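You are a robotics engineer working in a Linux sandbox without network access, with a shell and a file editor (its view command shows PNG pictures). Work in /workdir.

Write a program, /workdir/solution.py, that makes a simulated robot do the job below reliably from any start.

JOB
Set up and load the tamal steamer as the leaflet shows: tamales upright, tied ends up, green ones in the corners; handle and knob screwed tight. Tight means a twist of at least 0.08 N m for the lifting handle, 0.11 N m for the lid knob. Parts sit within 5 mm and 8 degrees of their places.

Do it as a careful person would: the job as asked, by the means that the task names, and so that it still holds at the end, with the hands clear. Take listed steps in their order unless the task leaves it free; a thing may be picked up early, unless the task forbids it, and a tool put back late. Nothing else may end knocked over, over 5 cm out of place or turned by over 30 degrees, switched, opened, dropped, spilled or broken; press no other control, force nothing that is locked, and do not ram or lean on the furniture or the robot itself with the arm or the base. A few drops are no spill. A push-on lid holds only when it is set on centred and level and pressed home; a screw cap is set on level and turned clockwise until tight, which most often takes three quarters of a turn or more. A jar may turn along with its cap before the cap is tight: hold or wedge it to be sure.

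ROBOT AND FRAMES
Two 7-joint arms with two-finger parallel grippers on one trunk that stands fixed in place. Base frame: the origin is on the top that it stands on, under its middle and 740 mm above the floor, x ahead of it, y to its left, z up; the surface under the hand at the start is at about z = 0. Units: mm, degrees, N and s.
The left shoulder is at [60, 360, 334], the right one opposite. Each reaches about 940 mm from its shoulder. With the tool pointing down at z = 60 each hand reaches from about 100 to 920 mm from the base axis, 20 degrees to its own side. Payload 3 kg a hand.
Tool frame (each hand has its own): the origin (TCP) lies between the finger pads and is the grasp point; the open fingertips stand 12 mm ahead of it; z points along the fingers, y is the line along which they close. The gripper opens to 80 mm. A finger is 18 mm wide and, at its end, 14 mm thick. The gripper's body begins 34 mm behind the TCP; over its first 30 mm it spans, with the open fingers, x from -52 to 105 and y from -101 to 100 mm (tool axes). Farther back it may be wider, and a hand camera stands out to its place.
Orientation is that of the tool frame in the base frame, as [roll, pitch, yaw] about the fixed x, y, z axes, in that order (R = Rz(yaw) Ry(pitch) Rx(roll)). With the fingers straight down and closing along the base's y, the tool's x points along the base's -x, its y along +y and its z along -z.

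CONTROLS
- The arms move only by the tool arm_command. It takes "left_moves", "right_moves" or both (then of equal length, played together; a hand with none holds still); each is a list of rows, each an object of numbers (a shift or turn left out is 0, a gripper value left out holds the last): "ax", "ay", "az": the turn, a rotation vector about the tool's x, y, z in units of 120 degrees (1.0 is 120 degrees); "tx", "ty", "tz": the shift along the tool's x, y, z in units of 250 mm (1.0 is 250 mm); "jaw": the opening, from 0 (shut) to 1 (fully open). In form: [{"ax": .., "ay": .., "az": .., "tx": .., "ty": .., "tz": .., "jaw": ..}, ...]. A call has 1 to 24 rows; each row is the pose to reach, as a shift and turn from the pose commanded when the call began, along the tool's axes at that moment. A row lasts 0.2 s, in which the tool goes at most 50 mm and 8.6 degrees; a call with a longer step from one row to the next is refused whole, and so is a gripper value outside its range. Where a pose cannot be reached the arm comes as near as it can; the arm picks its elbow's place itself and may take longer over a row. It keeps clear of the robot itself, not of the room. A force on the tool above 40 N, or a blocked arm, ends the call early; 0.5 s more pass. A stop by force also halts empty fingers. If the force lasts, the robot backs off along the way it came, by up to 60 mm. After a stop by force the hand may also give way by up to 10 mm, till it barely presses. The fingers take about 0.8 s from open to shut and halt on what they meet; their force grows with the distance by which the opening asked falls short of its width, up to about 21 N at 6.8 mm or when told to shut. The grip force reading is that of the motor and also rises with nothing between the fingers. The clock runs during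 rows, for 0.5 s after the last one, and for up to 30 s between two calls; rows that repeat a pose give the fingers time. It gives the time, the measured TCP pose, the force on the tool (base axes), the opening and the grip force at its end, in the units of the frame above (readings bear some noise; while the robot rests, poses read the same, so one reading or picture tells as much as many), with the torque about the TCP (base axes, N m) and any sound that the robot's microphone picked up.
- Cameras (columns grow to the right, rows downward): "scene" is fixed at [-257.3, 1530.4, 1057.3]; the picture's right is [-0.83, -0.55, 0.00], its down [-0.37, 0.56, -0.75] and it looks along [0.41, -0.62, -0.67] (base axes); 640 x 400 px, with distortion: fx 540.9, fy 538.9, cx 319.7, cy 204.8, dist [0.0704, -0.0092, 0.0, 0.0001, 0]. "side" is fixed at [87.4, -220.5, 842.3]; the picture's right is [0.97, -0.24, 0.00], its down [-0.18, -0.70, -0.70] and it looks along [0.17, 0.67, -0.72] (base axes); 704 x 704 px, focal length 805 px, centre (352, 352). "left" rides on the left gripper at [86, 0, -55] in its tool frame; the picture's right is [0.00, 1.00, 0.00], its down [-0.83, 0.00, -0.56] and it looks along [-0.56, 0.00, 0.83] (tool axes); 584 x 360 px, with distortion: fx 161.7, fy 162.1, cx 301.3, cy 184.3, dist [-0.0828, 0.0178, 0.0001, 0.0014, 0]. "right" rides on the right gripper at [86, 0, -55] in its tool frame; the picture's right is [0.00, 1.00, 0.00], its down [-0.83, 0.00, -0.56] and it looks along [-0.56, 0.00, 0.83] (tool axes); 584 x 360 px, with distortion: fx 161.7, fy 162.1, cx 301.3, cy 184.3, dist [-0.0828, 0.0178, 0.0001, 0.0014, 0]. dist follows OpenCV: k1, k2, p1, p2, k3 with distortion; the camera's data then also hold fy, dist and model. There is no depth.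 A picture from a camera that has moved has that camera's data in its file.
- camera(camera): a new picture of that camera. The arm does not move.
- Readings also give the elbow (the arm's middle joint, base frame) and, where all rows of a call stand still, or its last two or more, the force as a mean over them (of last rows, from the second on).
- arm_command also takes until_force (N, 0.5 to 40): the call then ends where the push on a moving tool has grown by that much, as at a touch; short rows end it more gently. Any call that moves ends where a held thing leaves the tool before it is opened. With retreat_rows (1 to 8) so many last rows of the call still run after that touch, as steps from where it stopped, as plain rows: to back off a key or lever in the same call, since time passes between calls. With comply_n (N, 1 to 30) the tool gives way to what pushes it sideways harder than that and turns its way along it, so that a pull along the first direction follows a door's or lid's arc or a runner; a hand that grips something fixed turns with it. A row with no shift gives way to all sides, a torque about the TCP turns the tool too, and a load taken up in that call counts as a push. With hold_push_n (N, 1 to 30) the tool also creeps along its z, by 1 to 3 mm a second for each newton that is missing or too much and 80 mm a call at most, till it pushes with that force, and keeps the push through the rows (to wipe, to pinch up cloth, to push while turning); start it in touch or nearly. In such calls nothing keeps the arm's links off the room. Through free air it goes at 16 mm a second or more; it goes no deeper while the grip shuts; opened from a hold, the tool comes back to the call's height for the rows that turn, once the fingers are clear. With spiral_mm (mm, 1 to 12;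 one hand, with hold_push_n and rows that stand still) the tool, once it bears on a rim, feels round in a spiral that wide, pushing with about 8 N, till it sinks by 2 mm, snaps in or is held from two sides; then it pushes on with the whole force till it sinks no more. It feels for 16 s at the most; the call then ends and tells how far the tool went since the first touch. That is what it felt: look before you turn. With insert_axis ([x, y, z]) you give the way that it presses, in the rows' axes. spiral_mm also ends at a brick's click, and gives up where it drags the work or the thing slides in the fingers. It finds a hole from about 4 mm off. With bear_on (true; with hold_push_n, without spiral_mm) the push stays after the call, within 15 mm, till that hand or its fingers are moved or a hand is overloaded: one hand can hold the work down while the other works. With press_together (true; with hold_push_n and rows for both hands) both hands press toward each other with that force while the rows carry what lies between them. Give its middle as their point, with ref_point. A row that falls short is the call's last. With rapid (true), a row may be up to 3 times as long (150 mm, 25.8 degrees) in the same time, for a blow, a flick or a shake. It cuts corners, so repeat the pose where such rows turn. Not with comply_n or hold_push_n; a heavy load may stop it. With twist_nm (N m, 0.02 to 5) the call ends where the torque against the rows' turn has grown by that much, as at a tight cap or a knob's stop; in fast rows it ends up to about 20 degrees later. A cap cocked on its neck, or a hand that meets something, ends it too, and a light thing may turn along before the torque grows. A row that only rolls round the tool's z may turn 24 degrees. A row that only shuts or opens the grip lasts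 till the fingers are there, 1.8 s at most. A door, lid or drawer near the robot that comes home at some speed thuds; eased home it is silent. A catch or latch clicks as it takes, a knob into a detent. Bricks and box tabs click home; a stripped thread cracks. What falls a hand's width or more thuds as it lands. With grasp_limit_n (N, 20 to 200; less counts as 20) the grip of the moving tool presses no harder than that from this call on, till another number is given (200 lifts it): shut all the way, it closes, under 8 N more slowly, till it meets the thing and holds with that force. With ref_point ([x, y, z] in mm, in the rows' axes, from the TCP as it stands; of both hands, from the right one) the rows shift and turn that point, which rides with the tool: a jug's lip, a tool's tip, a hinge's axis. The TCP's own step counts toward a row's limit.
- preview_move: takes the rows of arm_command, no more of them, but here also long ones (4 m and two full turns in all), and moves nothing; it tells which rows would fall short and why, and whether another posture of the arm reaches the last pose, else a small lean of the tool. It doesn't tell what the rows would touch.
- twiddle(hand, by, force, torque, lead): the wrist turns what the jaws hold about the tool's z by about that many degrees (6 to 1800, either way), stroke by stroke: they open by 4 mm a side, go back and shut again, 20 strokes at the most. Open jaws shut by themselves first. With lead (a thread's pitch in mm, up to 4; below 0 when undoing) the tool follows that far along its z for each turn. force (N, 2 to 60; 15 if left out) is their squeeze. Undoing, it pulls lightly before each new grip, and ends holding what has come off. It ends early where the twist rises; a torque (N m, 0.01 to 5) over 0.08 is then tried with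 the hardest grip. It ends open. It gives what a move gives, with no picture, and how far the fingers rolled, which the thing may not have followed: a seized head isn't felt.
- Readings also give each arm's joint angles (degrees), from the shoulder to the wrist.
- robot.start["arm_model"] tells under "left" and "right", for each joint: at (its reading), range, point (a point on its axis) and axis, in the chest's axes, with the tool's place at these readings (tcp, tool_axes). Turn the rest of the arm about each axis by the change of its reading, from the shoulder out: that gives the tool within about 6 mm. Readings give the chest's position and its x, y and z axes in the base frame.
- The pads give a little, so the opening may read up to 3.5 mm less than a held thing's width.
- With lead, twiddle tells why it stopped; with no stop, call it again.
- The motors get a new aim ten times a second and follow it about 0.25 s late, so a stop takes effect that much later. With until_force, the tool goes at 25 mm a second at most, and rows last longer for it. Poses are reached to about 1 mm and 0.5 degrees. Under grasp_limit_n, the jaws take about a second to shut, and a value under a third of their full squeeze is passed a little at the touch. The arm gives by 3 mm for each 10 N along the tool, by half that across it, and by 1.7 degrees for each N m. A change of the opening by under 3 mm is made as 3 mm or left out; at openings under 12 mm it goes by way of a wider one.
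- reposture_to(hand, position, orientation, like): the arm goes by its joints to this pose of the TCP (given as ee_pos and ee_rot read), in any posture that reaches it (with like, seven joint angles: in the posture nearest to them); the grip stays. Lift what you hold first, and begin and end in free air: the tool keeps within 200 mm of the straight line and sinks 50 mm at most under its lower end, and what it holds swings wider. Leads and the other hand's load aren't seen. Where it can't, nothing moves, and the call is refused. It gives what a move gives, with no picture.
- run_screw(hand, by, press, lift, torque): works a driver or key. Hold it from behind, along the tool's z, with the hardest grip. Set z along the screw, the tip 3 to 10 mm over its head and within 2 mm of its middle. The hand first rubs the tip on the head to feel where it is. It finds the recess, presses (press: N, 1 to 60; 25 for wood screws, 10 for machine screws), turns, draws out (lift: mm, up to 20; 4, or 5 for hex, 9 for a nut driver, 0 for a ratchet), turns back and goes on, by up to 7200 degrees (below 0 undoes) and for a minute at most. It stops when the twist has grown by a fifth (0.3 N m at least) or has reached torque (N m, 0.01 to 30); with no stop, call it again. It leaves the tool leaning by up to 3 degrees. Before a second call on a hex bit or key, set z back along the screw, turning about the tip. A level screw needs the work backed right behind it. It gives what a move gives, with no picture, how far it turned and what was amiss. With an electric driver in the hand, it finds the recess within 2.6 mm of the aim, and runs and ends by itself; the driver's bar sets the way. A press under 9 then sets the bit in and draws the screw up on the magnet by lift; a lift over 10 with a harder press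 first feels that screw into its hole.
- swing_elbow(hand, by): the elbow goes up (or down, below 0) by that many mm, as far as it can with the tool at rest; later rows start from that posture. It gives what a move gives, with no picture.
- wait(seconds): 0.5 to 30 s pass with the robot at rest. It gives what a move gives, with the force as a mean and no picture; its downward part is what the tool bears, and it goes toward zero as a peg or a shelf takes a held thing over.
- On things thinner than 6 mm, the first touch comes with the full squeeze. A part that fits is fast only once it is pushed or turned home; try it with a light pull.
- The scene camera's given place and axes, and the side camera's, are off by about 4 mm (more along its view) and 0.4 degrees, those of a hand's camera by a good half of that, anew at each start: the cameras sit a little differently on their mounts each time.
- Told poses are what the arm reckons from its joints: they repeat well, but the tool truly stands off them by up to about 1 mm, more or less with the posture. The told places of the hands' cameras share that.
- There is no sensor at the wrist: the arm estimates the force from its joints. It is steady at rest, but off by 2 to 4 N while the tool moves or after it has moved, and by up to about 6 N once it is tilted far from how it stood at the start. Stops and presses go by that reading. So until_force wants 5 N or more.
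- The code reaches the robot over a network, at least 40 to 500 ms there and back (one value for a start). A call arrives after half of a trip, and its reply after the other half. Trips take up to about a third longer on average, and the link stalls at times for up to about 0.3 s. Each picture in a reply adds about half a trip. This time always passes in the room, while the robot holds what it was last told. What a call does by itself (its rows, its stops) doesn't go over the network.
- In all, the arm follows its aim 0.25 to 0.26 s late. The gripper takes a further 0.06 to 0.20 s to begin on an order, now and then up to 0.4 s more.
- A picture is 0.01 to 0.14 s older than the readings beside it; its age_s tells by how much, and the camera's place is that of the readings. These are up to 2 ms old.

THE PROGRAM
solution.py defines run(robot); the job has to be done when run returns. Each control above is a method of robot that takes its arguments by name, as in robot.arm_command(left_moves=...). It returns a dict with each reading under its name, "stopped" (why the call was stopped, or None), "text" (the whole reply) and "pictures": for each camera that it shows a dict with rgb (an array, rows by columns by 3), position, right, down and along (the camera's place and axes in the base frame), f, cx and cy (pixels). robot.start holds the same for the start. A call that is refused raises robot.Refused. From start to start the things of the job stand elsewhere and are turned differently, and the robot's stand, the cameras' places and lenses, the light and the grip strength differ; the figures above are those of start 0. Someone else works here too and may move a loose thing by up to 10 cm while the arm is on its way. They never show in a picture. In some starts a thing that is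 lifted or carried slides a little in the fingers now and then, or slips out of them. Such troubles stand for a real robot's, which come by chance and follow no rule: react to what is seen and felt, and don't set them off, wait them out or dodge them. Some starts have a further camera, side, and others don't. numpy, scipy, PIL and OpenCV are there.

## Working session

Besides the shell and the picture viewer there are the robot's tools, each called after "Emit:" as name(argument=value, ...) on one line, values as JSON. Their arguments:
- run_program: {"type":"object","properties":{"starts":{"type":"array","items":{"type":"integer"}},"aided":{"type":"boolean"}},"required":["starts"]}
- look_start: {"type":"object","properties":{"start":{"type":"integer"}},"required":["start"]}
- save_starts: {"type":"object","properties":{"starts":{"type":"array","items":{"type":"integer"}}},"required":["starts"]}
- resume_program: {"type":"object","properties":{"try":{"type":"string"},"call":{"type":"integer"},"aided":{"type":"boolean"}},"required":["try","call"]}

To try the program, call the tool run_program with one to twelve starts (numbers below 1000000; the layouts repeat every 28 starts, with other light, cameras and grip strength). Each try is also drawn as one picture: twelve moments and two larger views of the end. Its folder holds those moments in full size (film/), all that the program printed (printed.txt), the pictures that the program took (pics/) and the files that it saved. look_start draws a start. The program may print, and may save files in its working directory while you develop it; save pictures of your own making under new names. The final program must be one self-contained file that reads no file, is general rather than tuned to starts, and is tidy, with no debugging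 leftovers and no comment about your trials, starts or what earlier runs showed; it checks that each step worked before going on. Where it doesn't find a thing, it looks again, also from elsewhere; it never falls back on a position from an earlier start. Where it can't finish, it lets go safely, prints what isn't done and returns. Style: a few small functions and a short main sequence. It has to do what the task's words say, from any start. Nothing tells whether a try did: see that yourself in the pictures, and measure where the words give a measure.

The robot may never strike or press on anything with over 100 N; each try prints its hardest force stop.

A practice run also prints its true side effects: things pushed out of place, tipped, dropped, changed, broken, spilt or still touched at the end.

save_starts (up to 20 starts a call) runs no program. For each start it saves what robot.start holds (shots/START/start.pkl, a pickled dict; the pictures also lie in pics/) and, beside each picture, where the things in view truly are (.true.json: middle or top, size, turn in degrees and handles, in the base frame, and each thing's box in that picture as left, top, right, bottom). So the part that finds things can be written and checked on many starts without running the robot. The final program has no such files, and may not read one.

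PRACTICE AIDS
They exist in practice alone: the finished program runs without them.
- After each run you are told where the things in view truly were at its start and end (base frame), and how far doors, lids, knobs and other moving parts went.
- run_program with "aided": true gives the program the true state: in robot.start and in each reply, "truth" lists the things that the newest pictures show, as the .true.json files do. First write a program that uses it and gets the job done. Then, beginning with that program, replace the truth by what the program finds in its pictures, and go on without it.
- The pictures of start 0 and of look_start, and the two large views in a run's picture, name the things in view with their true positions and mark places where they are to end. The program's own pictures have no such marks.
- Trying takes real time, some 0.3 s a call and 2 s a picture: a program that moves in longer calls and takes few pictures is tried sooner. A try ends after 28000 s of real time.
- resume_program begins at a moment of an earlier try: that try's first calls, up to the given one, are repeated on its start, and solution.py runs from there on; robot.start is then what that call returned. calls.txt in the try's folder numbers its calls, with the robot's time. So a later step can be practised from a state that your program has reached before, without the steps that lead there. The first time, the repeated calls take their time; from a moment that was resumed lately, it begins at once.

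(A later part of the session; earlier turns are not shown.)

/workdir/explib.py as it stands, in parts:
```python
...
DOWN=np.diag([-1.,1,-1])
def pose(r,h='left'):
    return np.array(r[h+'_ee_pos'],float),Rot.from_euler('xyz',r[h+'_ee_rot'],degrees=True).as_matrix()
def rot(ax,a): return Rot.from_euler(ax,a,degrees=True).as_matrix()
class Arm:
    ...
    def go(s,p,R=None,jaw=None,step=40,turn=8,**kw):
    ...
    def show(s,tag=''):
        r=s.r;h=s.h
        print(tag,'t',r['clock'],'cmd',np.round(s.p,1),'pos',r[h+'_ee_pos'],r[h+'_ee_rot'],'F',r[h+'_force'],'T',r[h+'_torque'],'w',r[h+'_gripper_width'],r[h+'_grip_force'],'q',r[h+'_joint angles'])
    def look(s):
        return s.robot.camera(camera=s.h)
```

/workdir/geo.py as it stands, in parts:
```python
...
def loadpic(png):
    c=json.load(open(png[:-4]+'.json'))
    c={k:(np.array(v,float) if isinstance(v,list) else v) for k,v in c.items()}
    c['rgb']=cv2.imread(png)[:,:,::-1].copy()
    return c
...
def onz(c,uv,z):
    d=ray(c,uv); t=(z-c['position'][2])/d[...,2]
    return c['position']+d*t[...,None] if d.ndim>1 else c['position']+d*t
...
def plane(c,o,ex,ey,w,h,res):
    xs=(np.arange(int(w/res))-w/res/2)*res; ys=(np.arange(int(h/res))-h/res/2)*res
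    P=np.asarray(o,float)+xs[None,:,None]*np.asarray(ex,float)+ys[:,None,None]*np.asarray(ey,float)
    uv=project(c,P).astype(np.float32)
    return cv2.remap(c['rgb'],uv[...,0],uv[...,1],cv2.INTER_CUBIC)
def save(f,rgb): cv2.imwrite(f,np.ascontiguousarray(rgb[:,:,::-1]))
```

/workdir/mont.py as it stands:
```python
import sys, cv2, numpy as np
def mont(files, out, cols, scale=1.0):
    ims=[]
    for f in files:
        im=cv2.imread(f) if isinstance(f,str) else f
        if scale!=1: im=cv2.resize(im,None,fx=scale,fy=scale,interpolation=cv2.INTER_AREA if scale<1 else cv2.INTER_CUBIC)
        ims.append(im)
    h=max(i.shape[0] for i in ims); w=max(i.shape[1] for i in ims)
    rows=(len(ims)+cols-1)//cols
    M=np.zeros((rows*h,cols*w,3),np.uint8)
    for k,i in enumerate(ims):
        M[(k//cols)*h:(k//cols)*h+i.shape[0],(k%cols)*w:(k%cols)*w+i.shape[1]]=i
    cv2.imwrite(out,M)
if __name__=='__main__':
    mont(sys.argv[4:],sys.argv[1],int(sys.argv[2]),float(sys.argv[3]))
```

View /workdir/v/a.png

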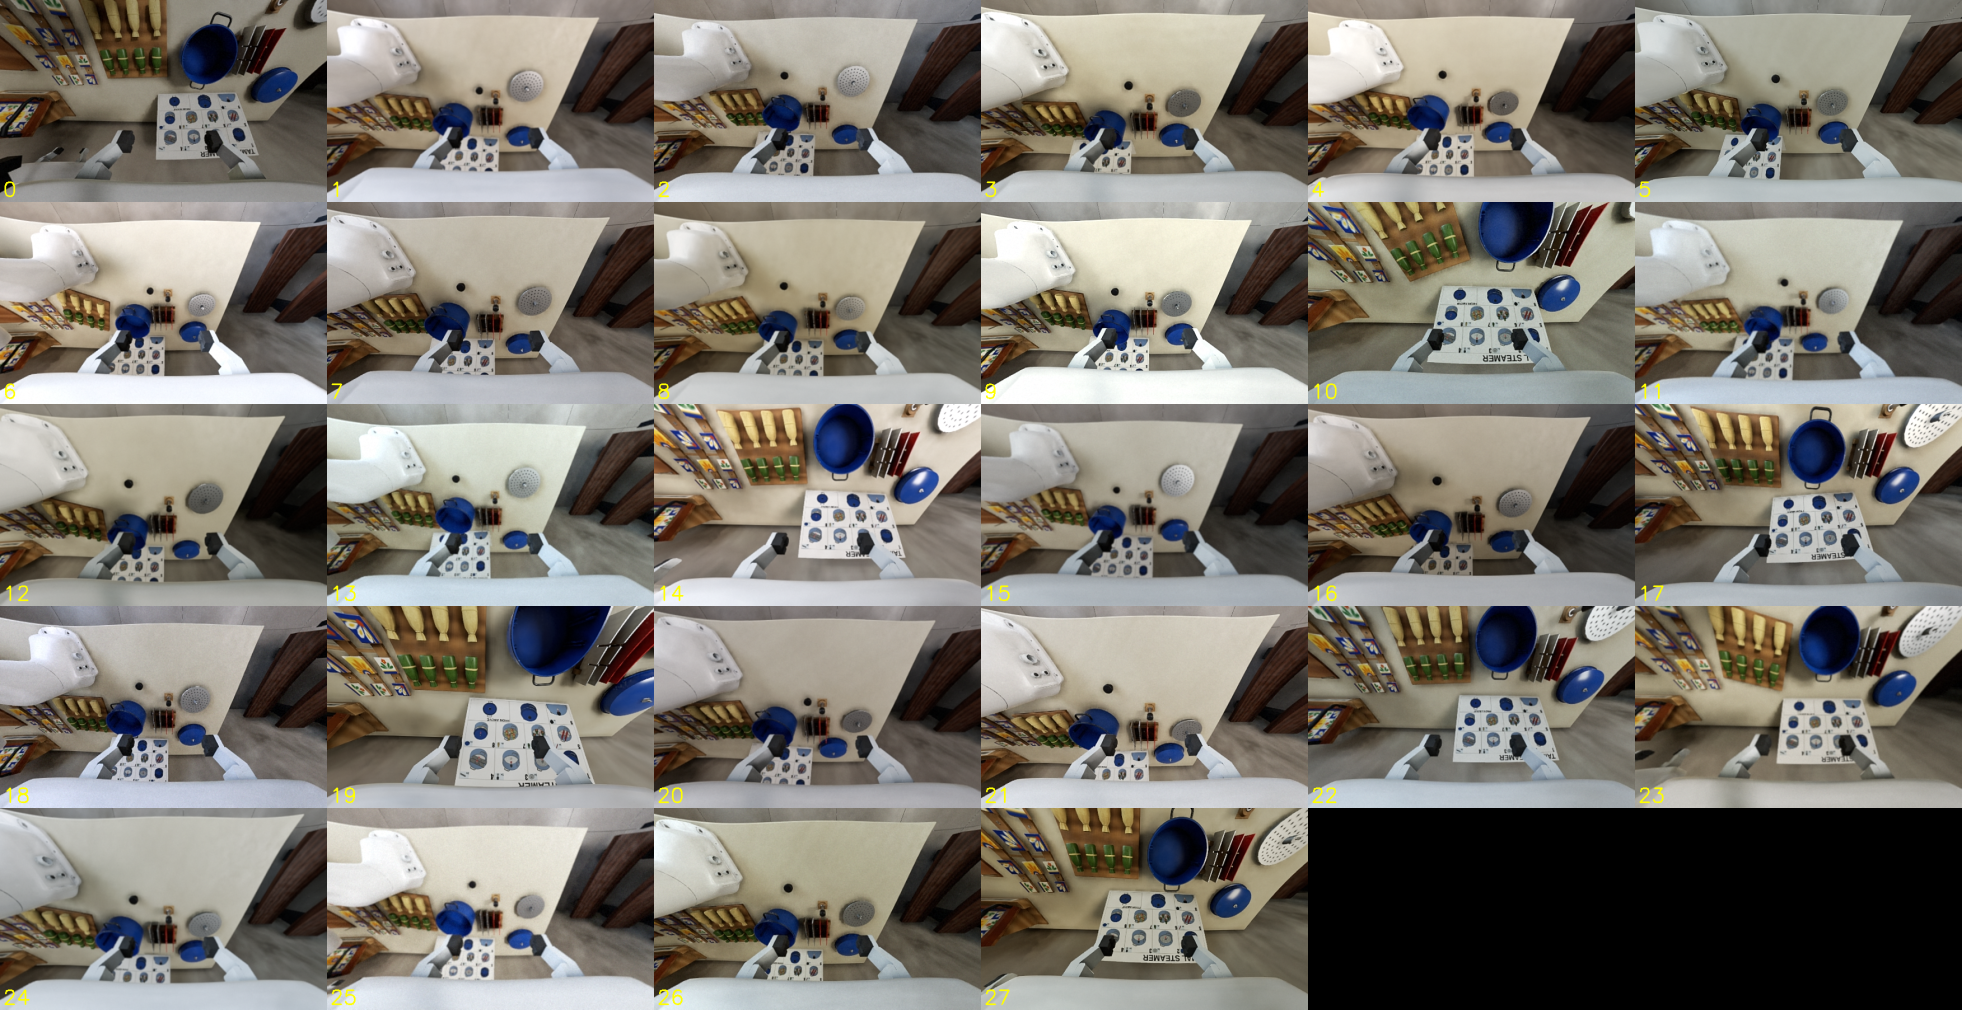

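```bash
cd /workdir; cat > lf.py <<'EOF'
from geo import *
from scipy.optimize import minimize
d='runs/003_start0/pics/'
P=[loadpic(d+f'{n:03d}_left.png') for n in (3,5,8,10,13,15)]
def pl(x):
    x0,t,yw=x
    ex=np.array([np.sin(yw),-np.cos(yw),0]);n=np.array([np.cos(yw),np.sin(yw),0]);up=n*np.sin(t)+np.array([0,0,np.cos(t)])
    return np.array([x0,580,130]),ex,-up
def cost(x):
    o,ex,ey=pl(x);c=0
    for a,b in((3,4),(4,5),(0,1),(1,2),(1,4)):
        A=plane(P[a],o+ey*(30 if a>2 else -20),ex,ey,300,80,1.0).mean(2);B=plane(P[b],o+ey*(30 if a>2 else -20),ex,ey,300,80,1.0).mean(2)
        A=cv2.GaussianBlur(A,(0,0),1)-cv2.GaussianBlur(A,(0,0),8);B=cv2.GaussianBlur(B,(0,0),1)-cv2.GaussianBlur(B,(0,0),8)
        c-=np.corrcoef(A.ravel(),B.ravel())[0,1]
    return c
best=min(((cost((x,np.radians(t),0)),x,t) for x in range(590,640,3) for t in (25,30,35,40)))
r=minimize(cost,[best[1],np.radians(best[2]),0],method='Nelder-Mead',options=dict(initial_simplex=np.array([best[1],np.radians(best[2]),0])+np.r_[np.zeros((1,3)),np.diag([2,.03,.02])]))
print(best,r.x,np.degrees(r.x[1:]),r.fun)
o,ex,ey=pl(r.x);print(o,ex,ey)
save('v/a.png',plane(P[4],o,ex,ey,480,340,0.5))
EOF
python3 lf.py
```

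```text
(np.float64(-3.8052874736182485), 605, 30) [6.05985209e+02 5.27912410e-01 2.71699882e-02] [30.24715304  1.55672566] -4.398063109802789
[605.98520897 580.         130.        ] [ 0.02716665 -0.99963092  0.        ] [-0.50354514 -0.01368468 -0.86386054]
```

View /workdir/v/a.png

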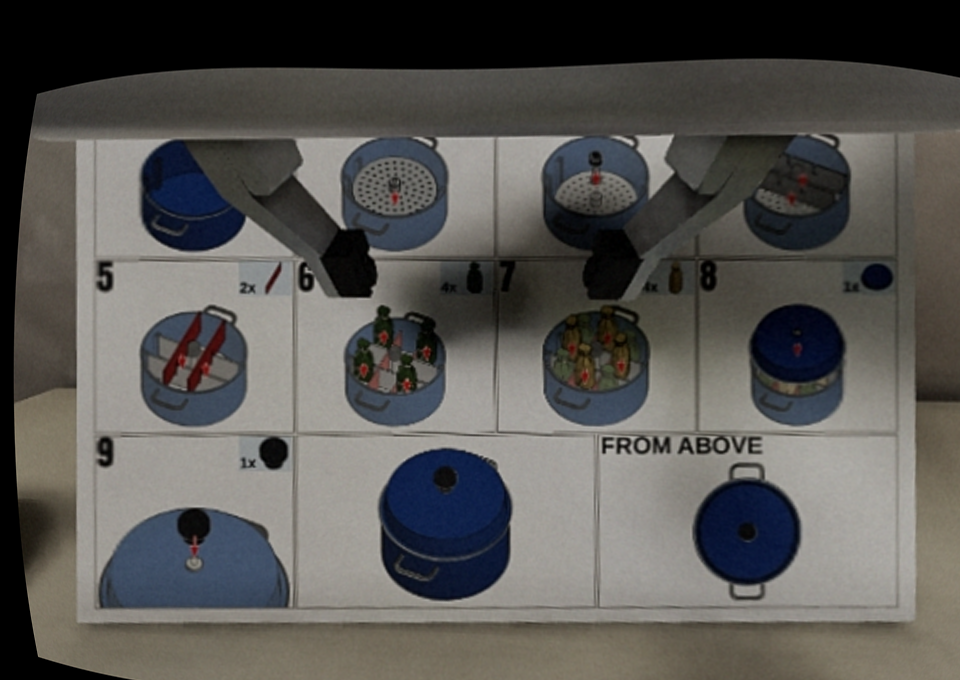

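```bash
cd /workdir; python3 - <<'EOF'
from geo import *
l=loadpic('shots/9/pics/000_left.png')
g=l['rgb'].astype(float).max(2)
m=(g<50).astype(np.uint8);n,lab,st,ce=cv2.connectedComponentsWithStats(m)
for s,c in zip(st,ce):
    if 60<s[4]<400: print(s,c,onz(l,c,15))
EOF
cat explib.py > solution.py; cat >> solution.py <<'EOF'
def leaflet(robot):
    a=Arm(robot)
    a.go([400,450,330],DOWN)
    o=np.array([605.98,580,130]);ex=np.array([0.02717,-0.99963,0]);ey=np.array([-0.50355,-0.01368,-0.86386]);n=np.cross(ex,ey)
    n=n if n[0]>0 else -n
    R=np.array([ey,np.cross(n,ey),n]).T
    a.go([480,450,300],R)
    for u,v in [(158,-75),(158,13),(58,13),(-42,13),(-143,13),(-143,-75),(-42,-75),(58,-75)]:
        c=o+u*ex+v*ey
        a.go(c-ey*(86-18)-n*24,R,jaw=80);a.show('leaf');a.look()
    a.go([480,450,300],R)
def T(robot,name,k=0):
    return np.array([t for t in robot.start['truth'] if t['name']==name][k]['centre'])
def run(robot):
    if robot.start['left_ee_pos'][0]>300: return leaflet(robot)
    a=Arm(robot);b=Arm(robot,'right')
    Rr=np.array([[1,0,0],[0,0,-1],[0,1,0.]]).T
    b.go([344,100,330],DOWN)
    print(robot.reposture_to(hand='right',position=[344,200,330],orientation=list(Rot.from_matrix(Rr).as_euler('xyz',degrees=True)))['text'])
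    b.r=robot.wait(seconds=.5);b.p,b.R=pose(b.r,'right');b.go([344,235,300],Rr);b.show('b')
    RS=rot('z',-90)@DOWN
    def touch(tag,x,y,z0,z1,R=DOWN):
        a.go([x,y,z0],R,jaw=0);a.go([x,y,z1],R,step=1.5,until_force=5);a.show(tag);a.go([x,y,z0],R)
    def present(y,zs,R=RS):
        p=a.p.copy();R0=a.R
        a.go([p[0],p[1],260]);a.look();a.go([410,520,330],R)
        for z in zs:
            a.go([410,y,z],R);a.show('pres');b.look()
        a.go([410,520,330],R);a.go([p[0],p[1],260],R0);a.go(p+[0,0,10]);a.go(p,step=3)
    def ring(c,h,yaws,r=86):
        for yw in yaws:
            R=rot('z',yw)@DOWN
            a.go(np.array([c[0],c[1],h])-R[:,0]*r,R);a.show('ring');a.look()
    rack=T(robot,'steaming rack');lid=T(robot,'domed steamer lid');pot=T(robot,'tamal steamer pot')
    a.go([200,800,250],DOWN)
    ring(rack,110,[0,90,170,-90],50)
    ring(rack,75,[0],60)
    a.go([rack[0],rack[1],120],DOWN)
    touch('plate',rack[0]+35,rack[1],70,25);touch('rstud',rack[0],rack[1],75,45)
    touch('table',rack[0]-120,rack[1],70-30,5) if False else None
    a.go([rack[0],rack[1],80],DOWN,jaw=50);a.go([rack[0],rack[1],42]);a.go(a.p,jaw=0);a.show('rackgrip')
    present(360,[330,380]);a.go(a.p,jaw=60);a.go([rack[0],rack[1],150])
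    ring(lid,130,[0,90],50);ring(lid,95,[0],60)
    a.go([lid[0],lid[1],120],DOWN)
    touch('lidtop',lid[0]-30,lid[1],90,50);touch('lstud',lid[0],lid[1],95,60)
    a.go([lid[0],lid[1],95],DOWN,jaw=50);a.go([lid[0],lid[1],71.5]);a.go(a.p,jaw=0);a.show('lidgrip');a.look()
    present(380,[330,400]);a.go(a.p,jaw=60);a.go([lid[0],lid[1],150])
    a.go([195,780,130],DOWN);touch('htop',195,780,100,70)
    a.go([195,780,100],jaw=50);a.go([195,780,70]);a.go(a.p,jaw=0);a.show('hgrip')
    present(310,[340,400]);a.go(a.p,jaw=60);a.go([195,780,150])
    for y in (700,768):
        a.go([340,y,130],DOWN,jaw=20);a.go([340,y,60]);a.go(a.p,jaw=0);a.show('dgrip')
        p=a.p.copy();a.go([340,y,260]);a.look();a.go([380,520,330]);a.go([380,360,330]);a.show('pres');b.look();a.go([380,520,330]);a.go([340,y,260]);a.go(p+[0,0,30]);a.go(p,step=3);a.go(a.p,jaw=20);a.go([340,y,150])
    a.go([pot[0],pot[1],170],DOWN,jaw=80)
    ring(pot,170,[0,90,-90],50)
    ring(pot,125,[-90,0,90],30)
    a.go([pot[0],pot[1],130],DOWN);touch('rim',pot[0],pot[1],90,45)
    a.go([pot[0],pot[1],200],DOWN,jaw=80)
EOF
```

```text
[523  63  22  24  86] [533.94186047  72.55813953] [ -35.03903527 1249.13910894   15.        ]
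[491  75  15  20  84] [497.26190476  84.47619048] [ -16.80159202 1192.97655013   15.        ]
[232 154  13  13 133] [238.69172932 159.94736842] [161.68976771 619.20623114  15.        ]
[ 99 163  15  20 103] [106.57281553 172.76699029] [196.41896922 207.73668915  15.        ]
[126 165  10  21  66] [131.1969697  175.75757576] [207.05510249 280.73926482  15.        ]
[538 169  46  30 128] [560.8984375 183.671875 ] [ 234.8193758  1567.31423955   15.        ]
[ 49 177  61  52 392] [ 78.12244898 199.58673469] [298.97587907  30.92530254  15.        ]
[273 193  13  31 294] [278.8537415  207.78231293] [325.6043735 710.5613739  15.       ]
[286 193  11  31 266] [290.95488722 208.65789474] [329.1323396  748.20806198  15.        ]
[298 193  10  31 259] [302.83397683 208.1969112 ] [327.1374586  785.32195434  15.        ]
[107 195  28  24 227] [122.36563877 205.16740088] [322.62712956 172.3789239   15.        ]
[129 198  24  25 182] [142.96703297 208.26373626] [335.33144451 242.44825134  15.        ]
[  0 200  38  20 109] [ 17.76146789 209.64220183] [ 341.21156748 -187.89045937   15.        ]
[151 200  24  25 214] [163.54672897 211.01401869] [346.23807602 314.06199964  15.        ]
[263 200  11  26 134] [269.19402985 213.12686567] [348.81345923 677.54779575  15.        ]
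[171 203  15  12  84] [178.8452381  207.19047619] [327.66884929 379.2171895   15.        ]
[ 34 205  52  27 179] [ 59.58659218 215.56424581] [373.87138514 -98.14365725  15.        ]
[204 215  22  19 150] [213.1  222.08] [394.45201085 476.0798093   15.        ]
[  0 252  50  35 252] [ 23.69047619 264.01587302] [ 687.27990144 -523.49458939   15.        ]
[ 55 265  45  19 188] [ 75.34042553 272.84574468] [ 799.12260984 -412.01466128   15.        ]
[ 34 282  20  16 127] [ 43.22047244 288.62992126] [ 961.91679459 -710.93114556   15.        ]
```

Emit:
run_program(starts=[0,9], aided=true)

```text
start 0: the program ran to its end; ended at 23 s after 19 calls; force stops 0; side effects: none; picture: runs/004_start0/film.png
truly, at the start (base frame, mm): tamal steamer pot middle [358.0, 552.0, 49.0], turned -101.0 degrees; steaming rack middle [178.0, 944.0, 25.0], turned -111.0 degrees; silver divider middle [340.0, 734.0, 33.0], turned 0.0 degrees; red divider middle [340.0, 802.0, 33.0], turned 0.0 degrees; silver divider middle [340.0, 700.0, 33.0], turned 0.0 degrees; red divider middle [340.0, 768.0, 33.0], turned 0.0 degrees; banana-leaf tamal middle [378.0, 365.0, 28.0], turned -93.0 degrees; banana-leaf tamal middle [379.0, 300.0, 28.0], turned -88.0 degrees; banana-leaf tamal middle [380.0, 227.0, 28.0], turned -91.0 degrees; banana-leaf tamal middle [380.0, 161.0, 28.0], turned -86.0 degrees; corn-husk tamal middle [243.0, 369.0, 28.0], turned -87.0 degrees; corn-husk tamal middle [244.0, 295.0, 28.0], turned -92.0 degrees; corn-husk tamal middle [245.0, 228.0, 28.0], turned -89.0 degrees; corn-husk tamal middle [245.0, 153.0, 28.0], turned -94.0 degrees; domed steamer lid middle [491.0, 951.0, 34.0], turned -107.0 degrees; lifting handle middle [195.0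, 780.0, 39.0], turned -90.0 degrees
truly, at the end (base frame, mm): tamal steamer pot middle [358.0, 552.0, 49.0], turned -101.0 degrees; steaming rack middle [178.0, 944.0, 25.0], turned -111.0 degrees; silver divider middle [340.0, 734.0, 33.0], turned 0.0 degrees; red divider middle [340.0, 802.0, 33.0], turned 0.0 degrees; silver divider middle [340.0, 700.0, 33.0], turned 0.0 degrees; red divider middle [340.0, 768.0, 33.0], turned 0.0 degrees; banana-leaf tamal middle [378.0, 365.0, 28.0], turned -93.0 degrees; banana-leaf tamal middle [379.0, 300.0, 28.0], turned -88.0 degrees; banana-leaf tamal middle [380.0, 227.0, 28.0], turned -91.0 degrees; banana-leaf tamal middle [380.0, 161.0, 28.0], turned -86.0 degrees; corn-husk tamal middle [243.0, 369.0, 28.0], turned -87.0 degrees; corn-husk tamal middle [244.0, 295.0, 28.0], turned -92.0 degrees; corn-husk tamal middle [245.0, 228.0, 28.0], turned -89.0 degrees; corn-husk tamal middle [245.0, 153.0, 28.0], turned -94.0 degrees; domed steamer lid middle [491.0, 951.0, 34.0], turned -107.0 degrees; lifting handle middle [195.0, 780.0, 39.0], turned -90.0 degrees
leaf t 7.1 cmd [661.6 423.5 265.6] pos [661.3, 423.0, 265.8] [-179.5, 59.8, -178.1] F [-0.9, 1.1, 1.2] T [0.06, 0.04, -0.11] w 79.9 0.0 q [-117.3, -18.1, 113.1, 127.0, 147.3, 18.3, -134.7]
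leaf t 8.8 cmd [617.2 422.2 189.6] pos [616.7, 422.6, 189.9] [-179.8, 60.0, -178.3] F [0.8, 1.6, 1.3] T [-0.04, 0.37, -0.04] w 79.9 0.0 q [-116.1, -24.2, 112.5, 137.2, 157.9, 30.8, -141.2]
leaf t 11.2 cmd [614.5 522.2 189.6] pos [614.3, 521.9, 189.9] [-179.8, 59.9, -178.3] F [-0.4, -0.4, 1.8] T [0.03, 0.38, -0.01] w 79.9 0.0 q [-130.3, -26.1, 114.0, 136.2, 143.5, 38.9, -134.4]
leaf t 12.8 cmd [611.8 622.2 189.6] pos [611.5, 621.9, 189.5] [-179.6, 59.8, -178.3] F [0.9, 1.8, 1.2] T [0.07, 0.25, -0.23] w 79.9 0.1 q [-145.5, -32.4, 115.8, 131.2, 132.5, 49.1, -127.8]
leaf t 14.6 cmd [609.1 723.1 189.6] pos [609.2, 722.9, 189.3] [-179.6, 59.7, -178.4] F [-0.7, 0.1, 0.2] T [0.06, 0.23, -0.12] w 79.9 0.0 q [-156.9, -46.2, 113.0, 122.5, 128.3, 62.8, -119.3]
leaf t 17.0 cmd [653.4 724.3 265.6] pos [652.9, 724.7, 265.7] [-179.8, 59.9, -178.3] F [0.0, -1.3, 0.6] T [0.17, 0.22, 0.1] w 79.9 0.2 q [-153.2, -44.4, 107.9, 115.6, 121.4, 58.4, -108.9]
leaf t 18.8 cmd [656.1 623.4 265.6] pos [655.1, 623.5, 265.0] [-179.9, 59.9, -178.3] F [2.0, 1.0, 0.4] T [0.11, 0.39, -0.16] w 79.9 0.0 q [-135.5, -37.9, 104.1, 124.9, 125.5, 48.1, -111.8]
leaf t 20.4 cmd [658.8 523.4 265.6] pos [658.2, 523.2, 265.5] [-179.9, 59.9, -178.3] F [1.0, 2.0, -0.1] T [0.01, 0.28, -0.3] w 79.9 0.0 q [-118.2, -34.9, 100.3, 129.9, 132.0, 38.0, -113.1]

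start 9: the program ran to its end; ended at 233 s after 141 calls; force stops 4, the hardest at 49 N; side effects: none; picture: runs/004_start9/film.png
truly, at the start (base frame, mm): tamal steamer pot middle [369.0, 575.0, 49.0], turned -92.0 degrees; steaming rack middle [238.0, 915.0, 25.0], turned -103.0 degrees; silver divider middle [340.0, 734.0, 33.0], turned 0.0 degrees; red divider middle [340.0, 802.0, 33.0], turned 0.0 degrees; silver divider middle [340.0, 700.0, 33.0], turned 0.0 degrees; red divider middle [340.0, 768.0, 33.0], turned 0.0 degrees; banana-leaf tamal middle [361.0, 372.0, 28.0], turned -103.0 degrees; banana-leaf tamal middle [350.0, 307.0, 28.0], turned -98.0 degrees; banana-leaf tamal middle [338.0, 236.0, 28.0], turned -101.0 degrees; banana-leaf tamal middle [327.0, 171.0, 28.0], turned -96.0 degrees; corn-husk tamal middle [229.0, 400.0, 28.0], turned -97.0 degrees; corn-husk tamal middle [216.0, 326.0, 28.0], turned -102.0 degrees; corn-husk tamal middle [205.0, 260.0, 28.0], turned -99.0 degrees; corn-husk tamal middle [193.0, 187.0, 28.0], turned -104.0 degrees; domed steamer lid middle [473.0, 976.0, 34.0], turned -92.0 degrees; lifting handle middle [195.0, 780.0, 39.0], turned -90.0 degrees
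truly, at the end (base frame, mm): tamal steamer pot middle [369.0, 575.0, 49.0], turned -92.0 degrees; steaming rack middle [238.0, 1040.0, 25.0], turned -112.0 degrees; silver divider middle [340.0, 734.0, 33.0], turned 0.0 degrees; red divider middle [340.0, 802.0, 33.0], turned 0.0 degrees; silver divider middle [340.0, 700.0, 33.0], turned 0.0 degrees; red divider middle [340.0, 768.0, 33.0], turned 0.0 degrees; banana-leaf tamal middle [361.0, 372.0, 28.0], turned -103.0 degrees; banana-leaf tamal middle [350.0, 307.0, 28.0], turned -98.0 degrees; banana-leaf tamal middle [338.0, 236.0, 28.0], turned -101.0 degrees; banana-leaf tamal middle [327.0, 171.0, 28.0], turned -96.0 degrees; corn-husk tamal middle [229.0, 400.0, 28.0], turned -97.0 degrees; corn-husk tamal middle [216.0, 326.0, 28.0], turned -102.0 degrees; corn-husk tamal middle [205.0, 260.0, 28.0], turned -99.0 degrees; corn-husk tamal middle [193.0, 187.0, 28.0], turned -104.0 degrees; domed steamer lid middle [468.0, 1022.0, 34.0], turned -93.0 degrees; lifting handle middle [191.0, 766.0, 40.0], turned -88.0 degrees
0. 340.] pos [43.1, 1145.4, 325.1] [-177.6, 0.8, -58.2] F [-0.7, 0.1, 1.6] T [0.13, -0.2, 0.05] w 0.0 21.9 q [-76.0, 72.3, -84.2, 25.5, 79.1, 101.9, 20.2]
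pres t 148.1 cmd [410. 310. 400.] pos [44.4, 1142.6, 343.7] [-177.2, 1.1, -58.3] F [-0.3, -0.2, 1.7] T [-0.04, -0.09, 0.12] w 0.0 21.7 q [-83.5, 83.7, -147.1, 24.0, 145.3, 113.9, 24.8]
STOP stopped in row 2 (left hand): the force on the tool passed its limit at 40 N (the readings are from after the stop); the commanded pose is now the measured one
dgrip t 165.3 cmd [308.9 871.9  27.5] pos [308.9, 871.8, 27.5] [-178.9, -2.8, 29.1] F [0.2, -0.2, 1.6] T [0.05, -0.14, 0.1] w 0.0 21.6 q [4.9, 81.9, -73.1, 116.3, 92.8, 69.9, 98.0]
pres t 169.8 cmd [380. 360. 330.] pos [347.3, 667.8, 272.0] [-178.9, -2.8, 29.0] F [-0.7, 1.5, 0.7] T [-0.06, -0.07, -0.06] w 0.0 21.3 q [55.7, 61.1, -110.5, 143.9, 59.0, 75.6, 118.6]
dgrip t 185.7 cmd [340. 768.  60.] pos [317.7, 969.6, 75.6] [-179.3, -2.8, 44.6] F [-0.1, 0.2, 0.2] T [-0.02, -0.06, 0.12] w 0.0 22.1 q [-8.6, 87.5, -81.6, 97.4, 90.8, 79.4, 118.6]
pres t 190.8 cmd [380. 360. 330.] pos [81.9, 1135.9, 335.4] [-179.1, -2.8, 44.2] F [1.6, -0.2, 0.0] T [0.04, -0.04, 0.01] w 0.0 21.9 q [-63.0, 75.6, -99.0, 41.7, 89.0, 104.5, 118.5]
ring t 204.7 cmd [419. 575. 170.] pos [142.5, 1010.1, 193.7] [-179.1, -2.8, 43.9] F [1.2, 1.4, 0.5] T [-0.04, 0.15, 0.17] w 79.7 0.1 q [-22.7, 80.3, -90.9, 98.9, 82.8, 87.9, 102.3]
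ring t 206.1 cmd [369. 625. 170.] pos [155.0, 1009.8, 193.9] [-179.8, -2.8, 59.6] F [-2.2, -0.8, 0.3] T [0.05, -0.44, -0.04] w 79.7 0.1 q [-22.4, 88.5, -96.7, 98.4, 90.0, 94.9, 118.9]
ring t 211.4 cmd [369. 525. 170.] pos [205.6, 1095.6, 199.1] [179.7, 2.7, -120.7] F [-0.3, -0.4, 0.4] T [0.16, -0.33, 0.0] w 79.7 0.1 q [-36.5, 78.9, -85.6, 70.8, 79.9, 87.5, -47.6]
ring t 212.6 cmd [369. 545. 125.] pos [196.3, 1080.1, 153.1] [179.8, 2.8, -120.6] F [0.9, 0.6, 1.1] T [-0.09, -0.11, 0.18] w 79.7 0.0 q [-33.2, 80.4, -82.5, 78.0, 81.1, 82.9, -50.8]
ring t 215.8 cmd [399. 575. 125.] pos [155.3, 1069.5, 151.6] [-177.1, 0.0, -30.5] F [0.6, -0.9, 0.1] T [0.25, 0.11, 0.24] w 79.7 0.1 q [-32.8, 82.1, -85.0, 83.2, 84.0, 84.4, 33.9]
ring t 219.1 cmd [369. 605. 125.] pos [165.9, 1029.8, 150.0] [-179.6, -2.9, 57.0] F [1.5, -0.4, 0.4] T [0.14, 0.1, 0.24] w 79.7 0.1 q [-24.5, 85.7, -89.0, 93.8, 88.1, 87.1, 118.7]
rim t 230.9 cmd [369. 575.  45.] pos [183.9, 1058.0, 71.4] [-177.1, 0.4, -32.9] F [-0.8, 0.5, 1.9] T [0.0, -0.16, 0.31] w 0.0 22.4 q [-30.7, 83.0, -75.7, 84.7, 83.8, 74.6, 33.0]
```

```bash
cd /workdir; grep -v '^\(left\|right\|chest\)' runs/004_start9/printed.txt | head -22 | cut -c1-260
python3 - <<'EOF'
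from geo import *
from mont import mont
import glob
o=np.array([605.98,580,130]);ex=np.array([0.02717,-0.99963,0]);ey=np.array([-0.50355,-0.01368,-0.86386])
fs=sorted(glob.glob('runs/004_start0/pics/*_left.png'))[1:]
ims=[]
for f,(u,v) in zip(fs,[(158,-75),(158,13),(58,13),(-42,13),(-143,13),(-143,-75),(-42,-75),(58,-75)]):
    im=plane(loadpic(f),o+u*ex+v*ey,ex,ey,70,76,0.11).astype(float)
    im=(np.clip(im/np.percentile(im,90),0,1)**0.6*255).astype(np.uint8)
    ims.append(im[:,:,::-1].copy())
np.save('v/panels.npy',np.array(ims))
mont([ims[k] for k in (6,0,4,3,2,1)],'v/a.png',3)
EOF
```

```text
clock: 6.2
b t 8.3 cmd [344. 235. 300.] pos [344.0, 235.4, 300.3] [-89.8, -0.1, -0.2] F [-2.7, -1.3, 0.7] T [-0.21, -0.12, -0.12] w 80.0 0.1 q [-0.7, 26.8, 61.4, 124.5, 135.3, 43.8, 98.5]
ring t 13.0 cmd [288. 915. 110.] pos [287.7, 915.5, 110.5] [-180.0, 0.0, -180.0] F [0.6, -1.2, 1.0] T [0.09, -0.11, 0.06] w 80.0 0.2 q [-75.9, 27.5, 8.3, 116.3, -6.3, 36.7, -63.5]
ring t 16.2 cmd [238. 965. 110.] pos [238.0, 965.0, 110.0] [180.0, 0.0, -90.1] F [-1.2, 0.4, 1.7] T [0.05, -0.43, 0.03] w 80.0 0.1 q [-65.2, 31.7, -8.8, 109.0, 7.3, 39.8, 11.6]
ring t 19.3 cmd [188.8 923.7 110. ] pos [188.4, 924.3, 110.3] [-179.8, 0.1, -10.2] F [-0.5, -0.5, 1.3] T [0.07, 0.01, 0.12] w 80.0 0.0 q [-52.7, 26.8, -24.2, 120.9, 18.2, 35.6, 80.3]
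ring t 22.2 cmd [238. 865. 110.] pos [223.1, 884.3, 111.0] [180.0, 0.0, 57.5] F [-0.2, 0.8, 1.0] T [-0.04, -0.15, 0.18] w 80.0 0.0 q [1.5, 82.6, -84.9, 120.9, 86.3, 81.9, 118.7]
ring t 23.2 cmd [298. 915.  75.] pos [221.7, 884.1, 110.0] [180.0, -0.1, 57.5] F [-1.1, 0.2, 0.2] T [0.07, -0.25, 0.15] w 80.0 0.0 q [1.5, 82.6, -84.7, 121.0, 86.4, 81.7, 118.6]
STOP stopped in row 24 (left hand): the force on the tool changed by as much as was asked; the commanded pose now lies on the row's line, as far along as the tool got
plate t 31.3 cmd [205.4 861.1  31.7] pos [205.4, 861.1, 31.7] [179.7, -0.2, 56.9] F [-1.0, 0.5, 1.9] T [0.02, -0.29, 0.08] w 0.0 21.1 q [0.4, 79.9, -73.6, 124.2, 91.0, 71.0, 114.4]
STOP stopped in row 5 (left hand): the force on the tool changed by as much as was asked; the commanded pose now lies on the row's line, as far along as the tool got
rstud t 34.5 cmd [211.6 872.7  32. ] pos [211.6, 872.7, 32.0] [179.8, -0.7, 60.4] F [0.8, -0.6, 1.8] T [0.15, 0.01, 0.04] w 0.0 21.8 q [-0.9, 79.8, -73.3, 122.0, 90.7, 70.4, 118.8]
STOP stopped in row 1 (left hand): the force on the tool passed its limit at 40 N (the readings are from after the stop); the commanded pose is now the measured one
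rackgrip t 38.7 cmd [211.9 872.9  31.8] pos [212.2, 873.0, 31.8] [179.9, -0.6, 60.5] F [0.2, -0.6, 3.8] T [-0.1, -0.08, 0.1] w 0.0 21.2 q [-0.9, 79.6, -73.2, 121.9, 90.4, 70.1, 119.0]
pres t 42.2 cmd [410. 360. 330.] pos [133.6, 733.0, 40.7] [179.8, -1.2, 60.0] F [1.3, 1.4, 1.4] T [-0.2, 0.19, 0.1] w 0.0 21.4 q [14.4, 72.8, -73.5, 150.2, 96.8, 66.9, 105.2]
pres t 43.5 cmd [410. 360. 380.] pos [133.2, 732.5, 90.2] [179.8, -0.9, 60.0] F [0.3, -1.6, -0.7] T [0.05, -0.06, 0.0] w 0.0 21.2 q [18.4, 71.3, -82.4, 152.3, 88.7, 70.0, 107.4]
STOP stopped in row 8 (left hand): the force on the tool passed its limit at 43 N (the readings are from after the stop); the commanded pose is now the measured one
ring t 55.3 cmd [523. 976. 130.] pos [255.4, 917.8, 145.5] [-179.6, -0.8, 52.7] F [0.0, -1.5, 2.1] T [0.12, -0.08, 0.18] w 59.8 0.1 q [-1.5, 83.4, -88.7, 112.8, 84.9, 85.5, 118.6]
ring t 56.3 cmd [ 473. 1026.  130.] pos [255.4, 917.9, 145.5] [-179.6, -0.8, 52.7] F [0.0, -1.4, 2.2] T [0.12, -0.07, 0.18] w 59.8 0.1 q [-1.5, 83.3, -88.6, 112.8, 84.9, 85.4, 118.6]
ring t 59.4 cmd [533. 976.  95.] pos [237.7, 994.4, 111.7] [-179.3, 0.1, -37.4] F [0.5, 0.3, 2.6] T [0.13, -0.07, -0.05] w 59.8 0.0 q [-16.7, 80.3, -80.7, 96.9, 81.9, 79.3, 30.5]
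lidtop t 68.3 cmd [443. 976.  50.] pos [309.8, 941.0, 66.0] [-179.3, 0.1, -37.1] F [1.1, -0.4, 0.7] T [0.16, 0.06, 0.27] w 0.0 13.8 q [-6.0, 81.8, -76.9, 102.6, 85.2, 75.0, 35.8]
lstud t 75.3 cmd [473. 976.  60.] pos [285.8, 958.4, 76.0] [-179.3, 0.1, -37.1] F [1.0, 0.9, 1.8] T [0.02, -0.09, 0.27] w 0.0 13.8 q [-9.4, 81.8, -78.0, 101.1, 84.7, 76.3, 33.8]
lidgrip t 79.5 cmd [473.  976.   71.5] pos [285.7, 958.3, 87.3] [-179.3, 0.1, -37.1] F [-0.1, 0.2, 1.3] T [-0.02, -0.02, 0.15] w 0.0 21.6 q [-9.1, 81.2, -78.9, 101.5, 83.9, 77.0, 33.8]
```

View /workdir/v/a.png

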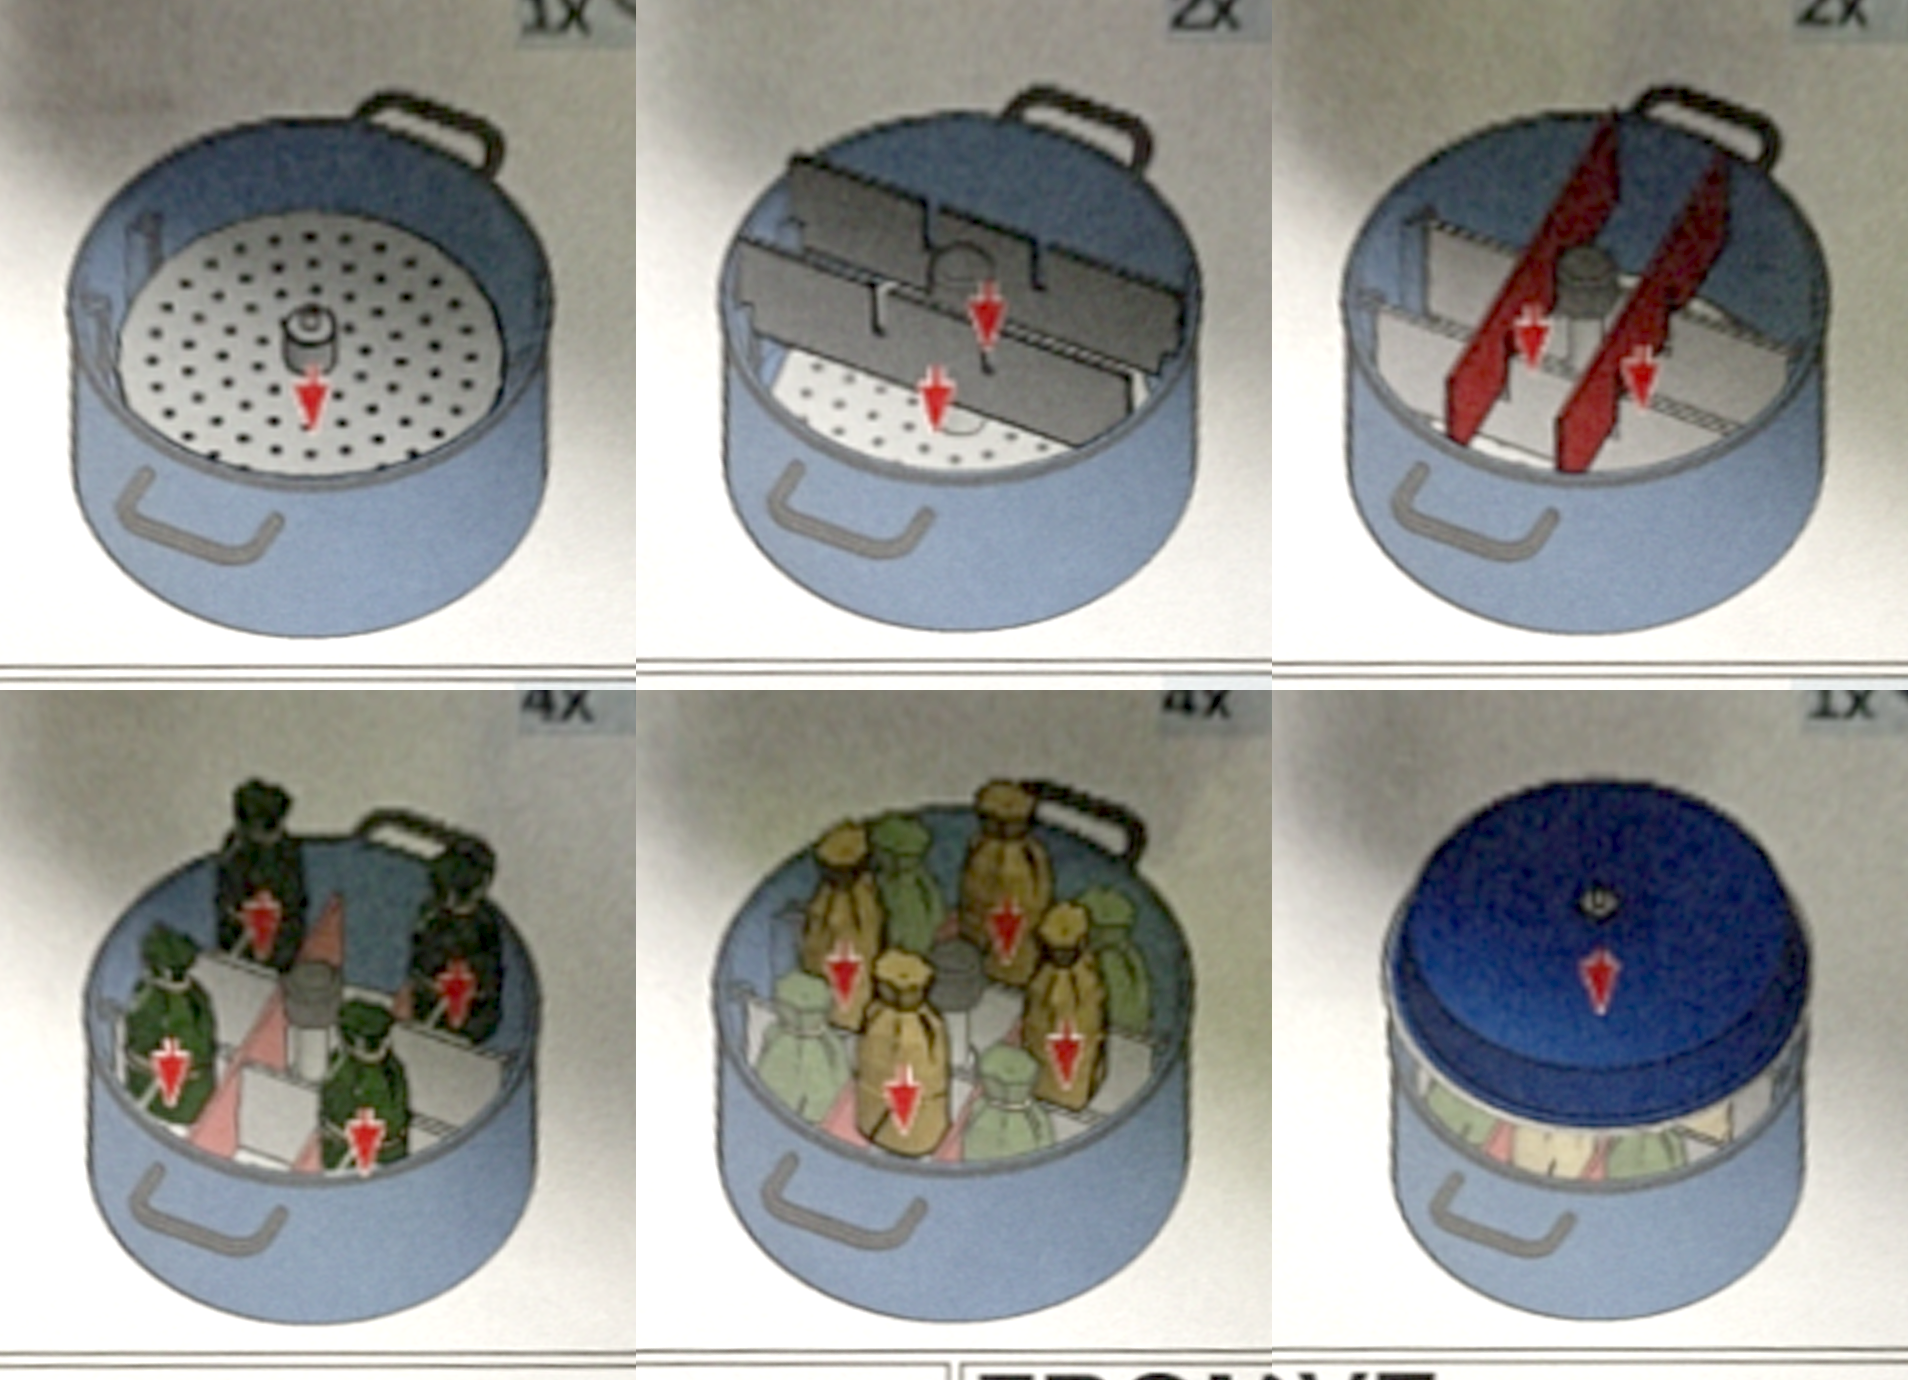

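```bash
cd /workdir; cat > explib.py <<'EOF'
import numpy as np
from scipy.spatial.transform import Rotation as Rot
DOWN=np.diag([-1.,1,-1])
def pose(r,h='left'):
    return np.array(r[h+'_ee_pos'],float),Rot.from_euler('xyz',r[h+'_ee_rot'],degrees=True).as_matrix()
def rot(ax,a): return Rot.from_euler(ax,a,degrees=True).as_matrix()
def O(yaw=0,tilt=0): return rot('z',yaw)@rot('y',tilt)@DOWN
def ang(A,B): return np.degrees(Rot.from_matrix(A.T@B).magnitude())
class Arm:
    def __init__(s,robot,h='left'):
        s.robot=robot;s.h=h;s.r=robot.start;s.p,s.R=pose(s.r,h)
    def rows(s,pts,jaw=None):
        out=[]
        for p,R in pts:
            t=s.R.T@(p-s.p)/250; a=np.degrees(Rot.from_matrix(s.R.T@R).as_rotvec())/120
            row=dict(tx=t[0],ty=t[1],tz=t[2],ax=a[0],ay=a[1],az=a[2])
            row={k:float(v) for k,v in row.items()}
            if jaw is not None: row['jaw']=jaw/80
            out.append(row)
        return out
    def go(s,p,R=None,jaw=None,step=40,turn=8,**kw):
        p=np.array(p,float);R=s.R if R is None else R
        rv=Rot.from_matrix(s.R.T@R).as_rotvec()
        n=max(1,int(np.ceil(max(np.linalg.norm(p-s.p)/step,np.degrees(np.linalg.norm(rv))/turn))))
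        pts=[(s.p+(p-s.p)*k/n,s.R@Rot.from_rotvec(rv*k/n).as_matrix()) for k in range(1,n+1)]
        while pts:
            ch,pts=pts[:20],pts[20:]
            s.r=s.robot.arm_command(**{s.h+'_moves':s.rows(ch,jaw)},**kw)
            s.p,s.R=ch[-1]
            mp,mR=pose(s.r,s.h)
            if s.r['stopped']:
                print('STOP',s.r['stopped'][:90]);s.p,s.R=mp,mR;break
            if np.linalg.norm(mp-s.p)>6 or ang(mR,s.R)>3:
                print(s.r['text']);raise RuntimeError('short')
        return s.r
    def sync(s,r): s.r=r;s.p,s.R=pose(r,s.h)
    def show(s,tag='',q=False):
        r=s.r;h=s.h
        print(tag,'t',r['clock'],'cmd',np.round(s.p,1),'pos',r[h+'_ee_pos'],r[h+'_ee_rot'],'F',r[h+'_force'],'T',r[h+'_torque'],'w',r[h+'_gripper_width'],r[h+'_grip_force'],r[h+'_joint angles'] if q else '')
    def look(s):
        return s.robot.camera(camera=s.h)
def T(r,name,k=0):
    return np.array([t for t in r['truth'] if t['name']==name][k]['centre'])
EOF
cat explib.py > solution.py; cat >> solution.py <<'EOF'
def run(robot):
    a=Arm(robot);b=Arm(robot,'right')
    Rr=np.array([[1,0,0],[0,0,-1],[0,1,0.]]).T
    b.go([344,100,330],DOWN)
    b.sync(robot.reposture_to(hand='right',position=[344,200,330],orientation=list(Rot.from_matrix(Rr).as_euler('xyz',degrees=True))))
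    b.go([344,235,300],Rr)
    RS=O(-90)
    def touch(tag,x,y,z0,z1,R=DOWN):
        a.go([x,y,z0],R,jaw=0);a.go(a.p,jaw=0);a.go([x,y,z1],R,step=1.5,until_force=5);a.show(tag);a.go([x,y,z0],R)
    def present(y,zs,R=RS):
        p=a.p.copy();R0=a.R
        a.go([p[0],p[1],260]);a.look();a.go([410,520,330],R)
        for z in zs:
            a.go([410,y,z],R);b.look()
        a.go([410,520,330],R);a.go([p[0],p[1],260],R0);a.go(p+[0,0,30]);a.go(p,step=3,until_force=8)
    def ring(c,h,yaws,r=86):
        for yw in yaws:
            R=O(yw)
            a.go(np.array([c[0],c[1],h])-R[:,0]*r,R);a.look()
    rack=T(robot.start,'steaming rack');lid=T(robot.start,'domed steamer lid');pot=T(robot.start,'tamal steamer pot')
    a.go([200,800,250],DOWN)
    ring(rack,110,[-90,0,90,160,90],50)
    ring(rack,75,[0],60)
    a.go([rack[0],rack[1],120],DOWN)
    touch('plate',rack[0]+35,rack[1],70,25);touch('rstud',rack[0],rack[1],75,45)
    a.go([rack[0],rack[1],80],DOWN,jaw=50);a.go([rack[0],rack[1],42]);a.go(a.p,jaw=0);a.show('rackgrip')
    present(360,[330,380]);a.go(a.p,jaw=60);a.go([rack[0],rack[1],150])
    ring(lid,130,[90,0],50);ring(lid,95,[0],60)
    a.go([lid[0],lid[1],120],DOWN)
    touch('lidtop',lid[0]-30,lid[1],90,50);touch('lstud',lid[0],lid[1],95,60)
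    a.go([lid[0],lid[1],95],DOWN,jaw=50);a.go([lid[0],lid[1],71.5]);a.go(a.p,jaw=0);a.show('lidgrip');a.look()
    present(380,[330,400]);a.go(a.p,jaw=60);a.go([lid[0],lid[1],150])
    a.go([195,780,130],DOWN);touch('htop',195,780,100,70)
    a.go([195,780,100],jaw=50);a.go([195,780,70]);a.go(a.p,jaw=0);a.show('hgrip')
    present(310,[340,400]);a.go(a.p,jaw=60);a.go([195,780,150])
    for y in (700,768):
        a.go([340,y,130],DOWN,jaw=20);a.go([340,y,60]);a.go(a.p,jaw=0);a.show('dgrip')
        p=a.p.copy();a.go([340,y,260]);a.look();a.go([380,520,330]);a.go([380,360,330]);a.show('pres');b.look();a.go([380,520,330]);a.go([340,y,260]);a.go(p+[0,0,30]);a.go(p,step=3,until_force=8);a.go(a.p,jaw=20);a.go([340,y,150])
    a.go([pot[0],pot[1],170],DOWN,jaw=80)
    ring(pot,170,[90,0,-90],50)
    ring(pot,125,[-90,0,90],30)
    a.go([pot[0],pot[1],130],DOWN);touch('rim',pot[0],pot[1],90,45)
    a.go([pot[0],pot[1],200],DOWN,jaw=80)
EOF
```

```text
(no output)
```

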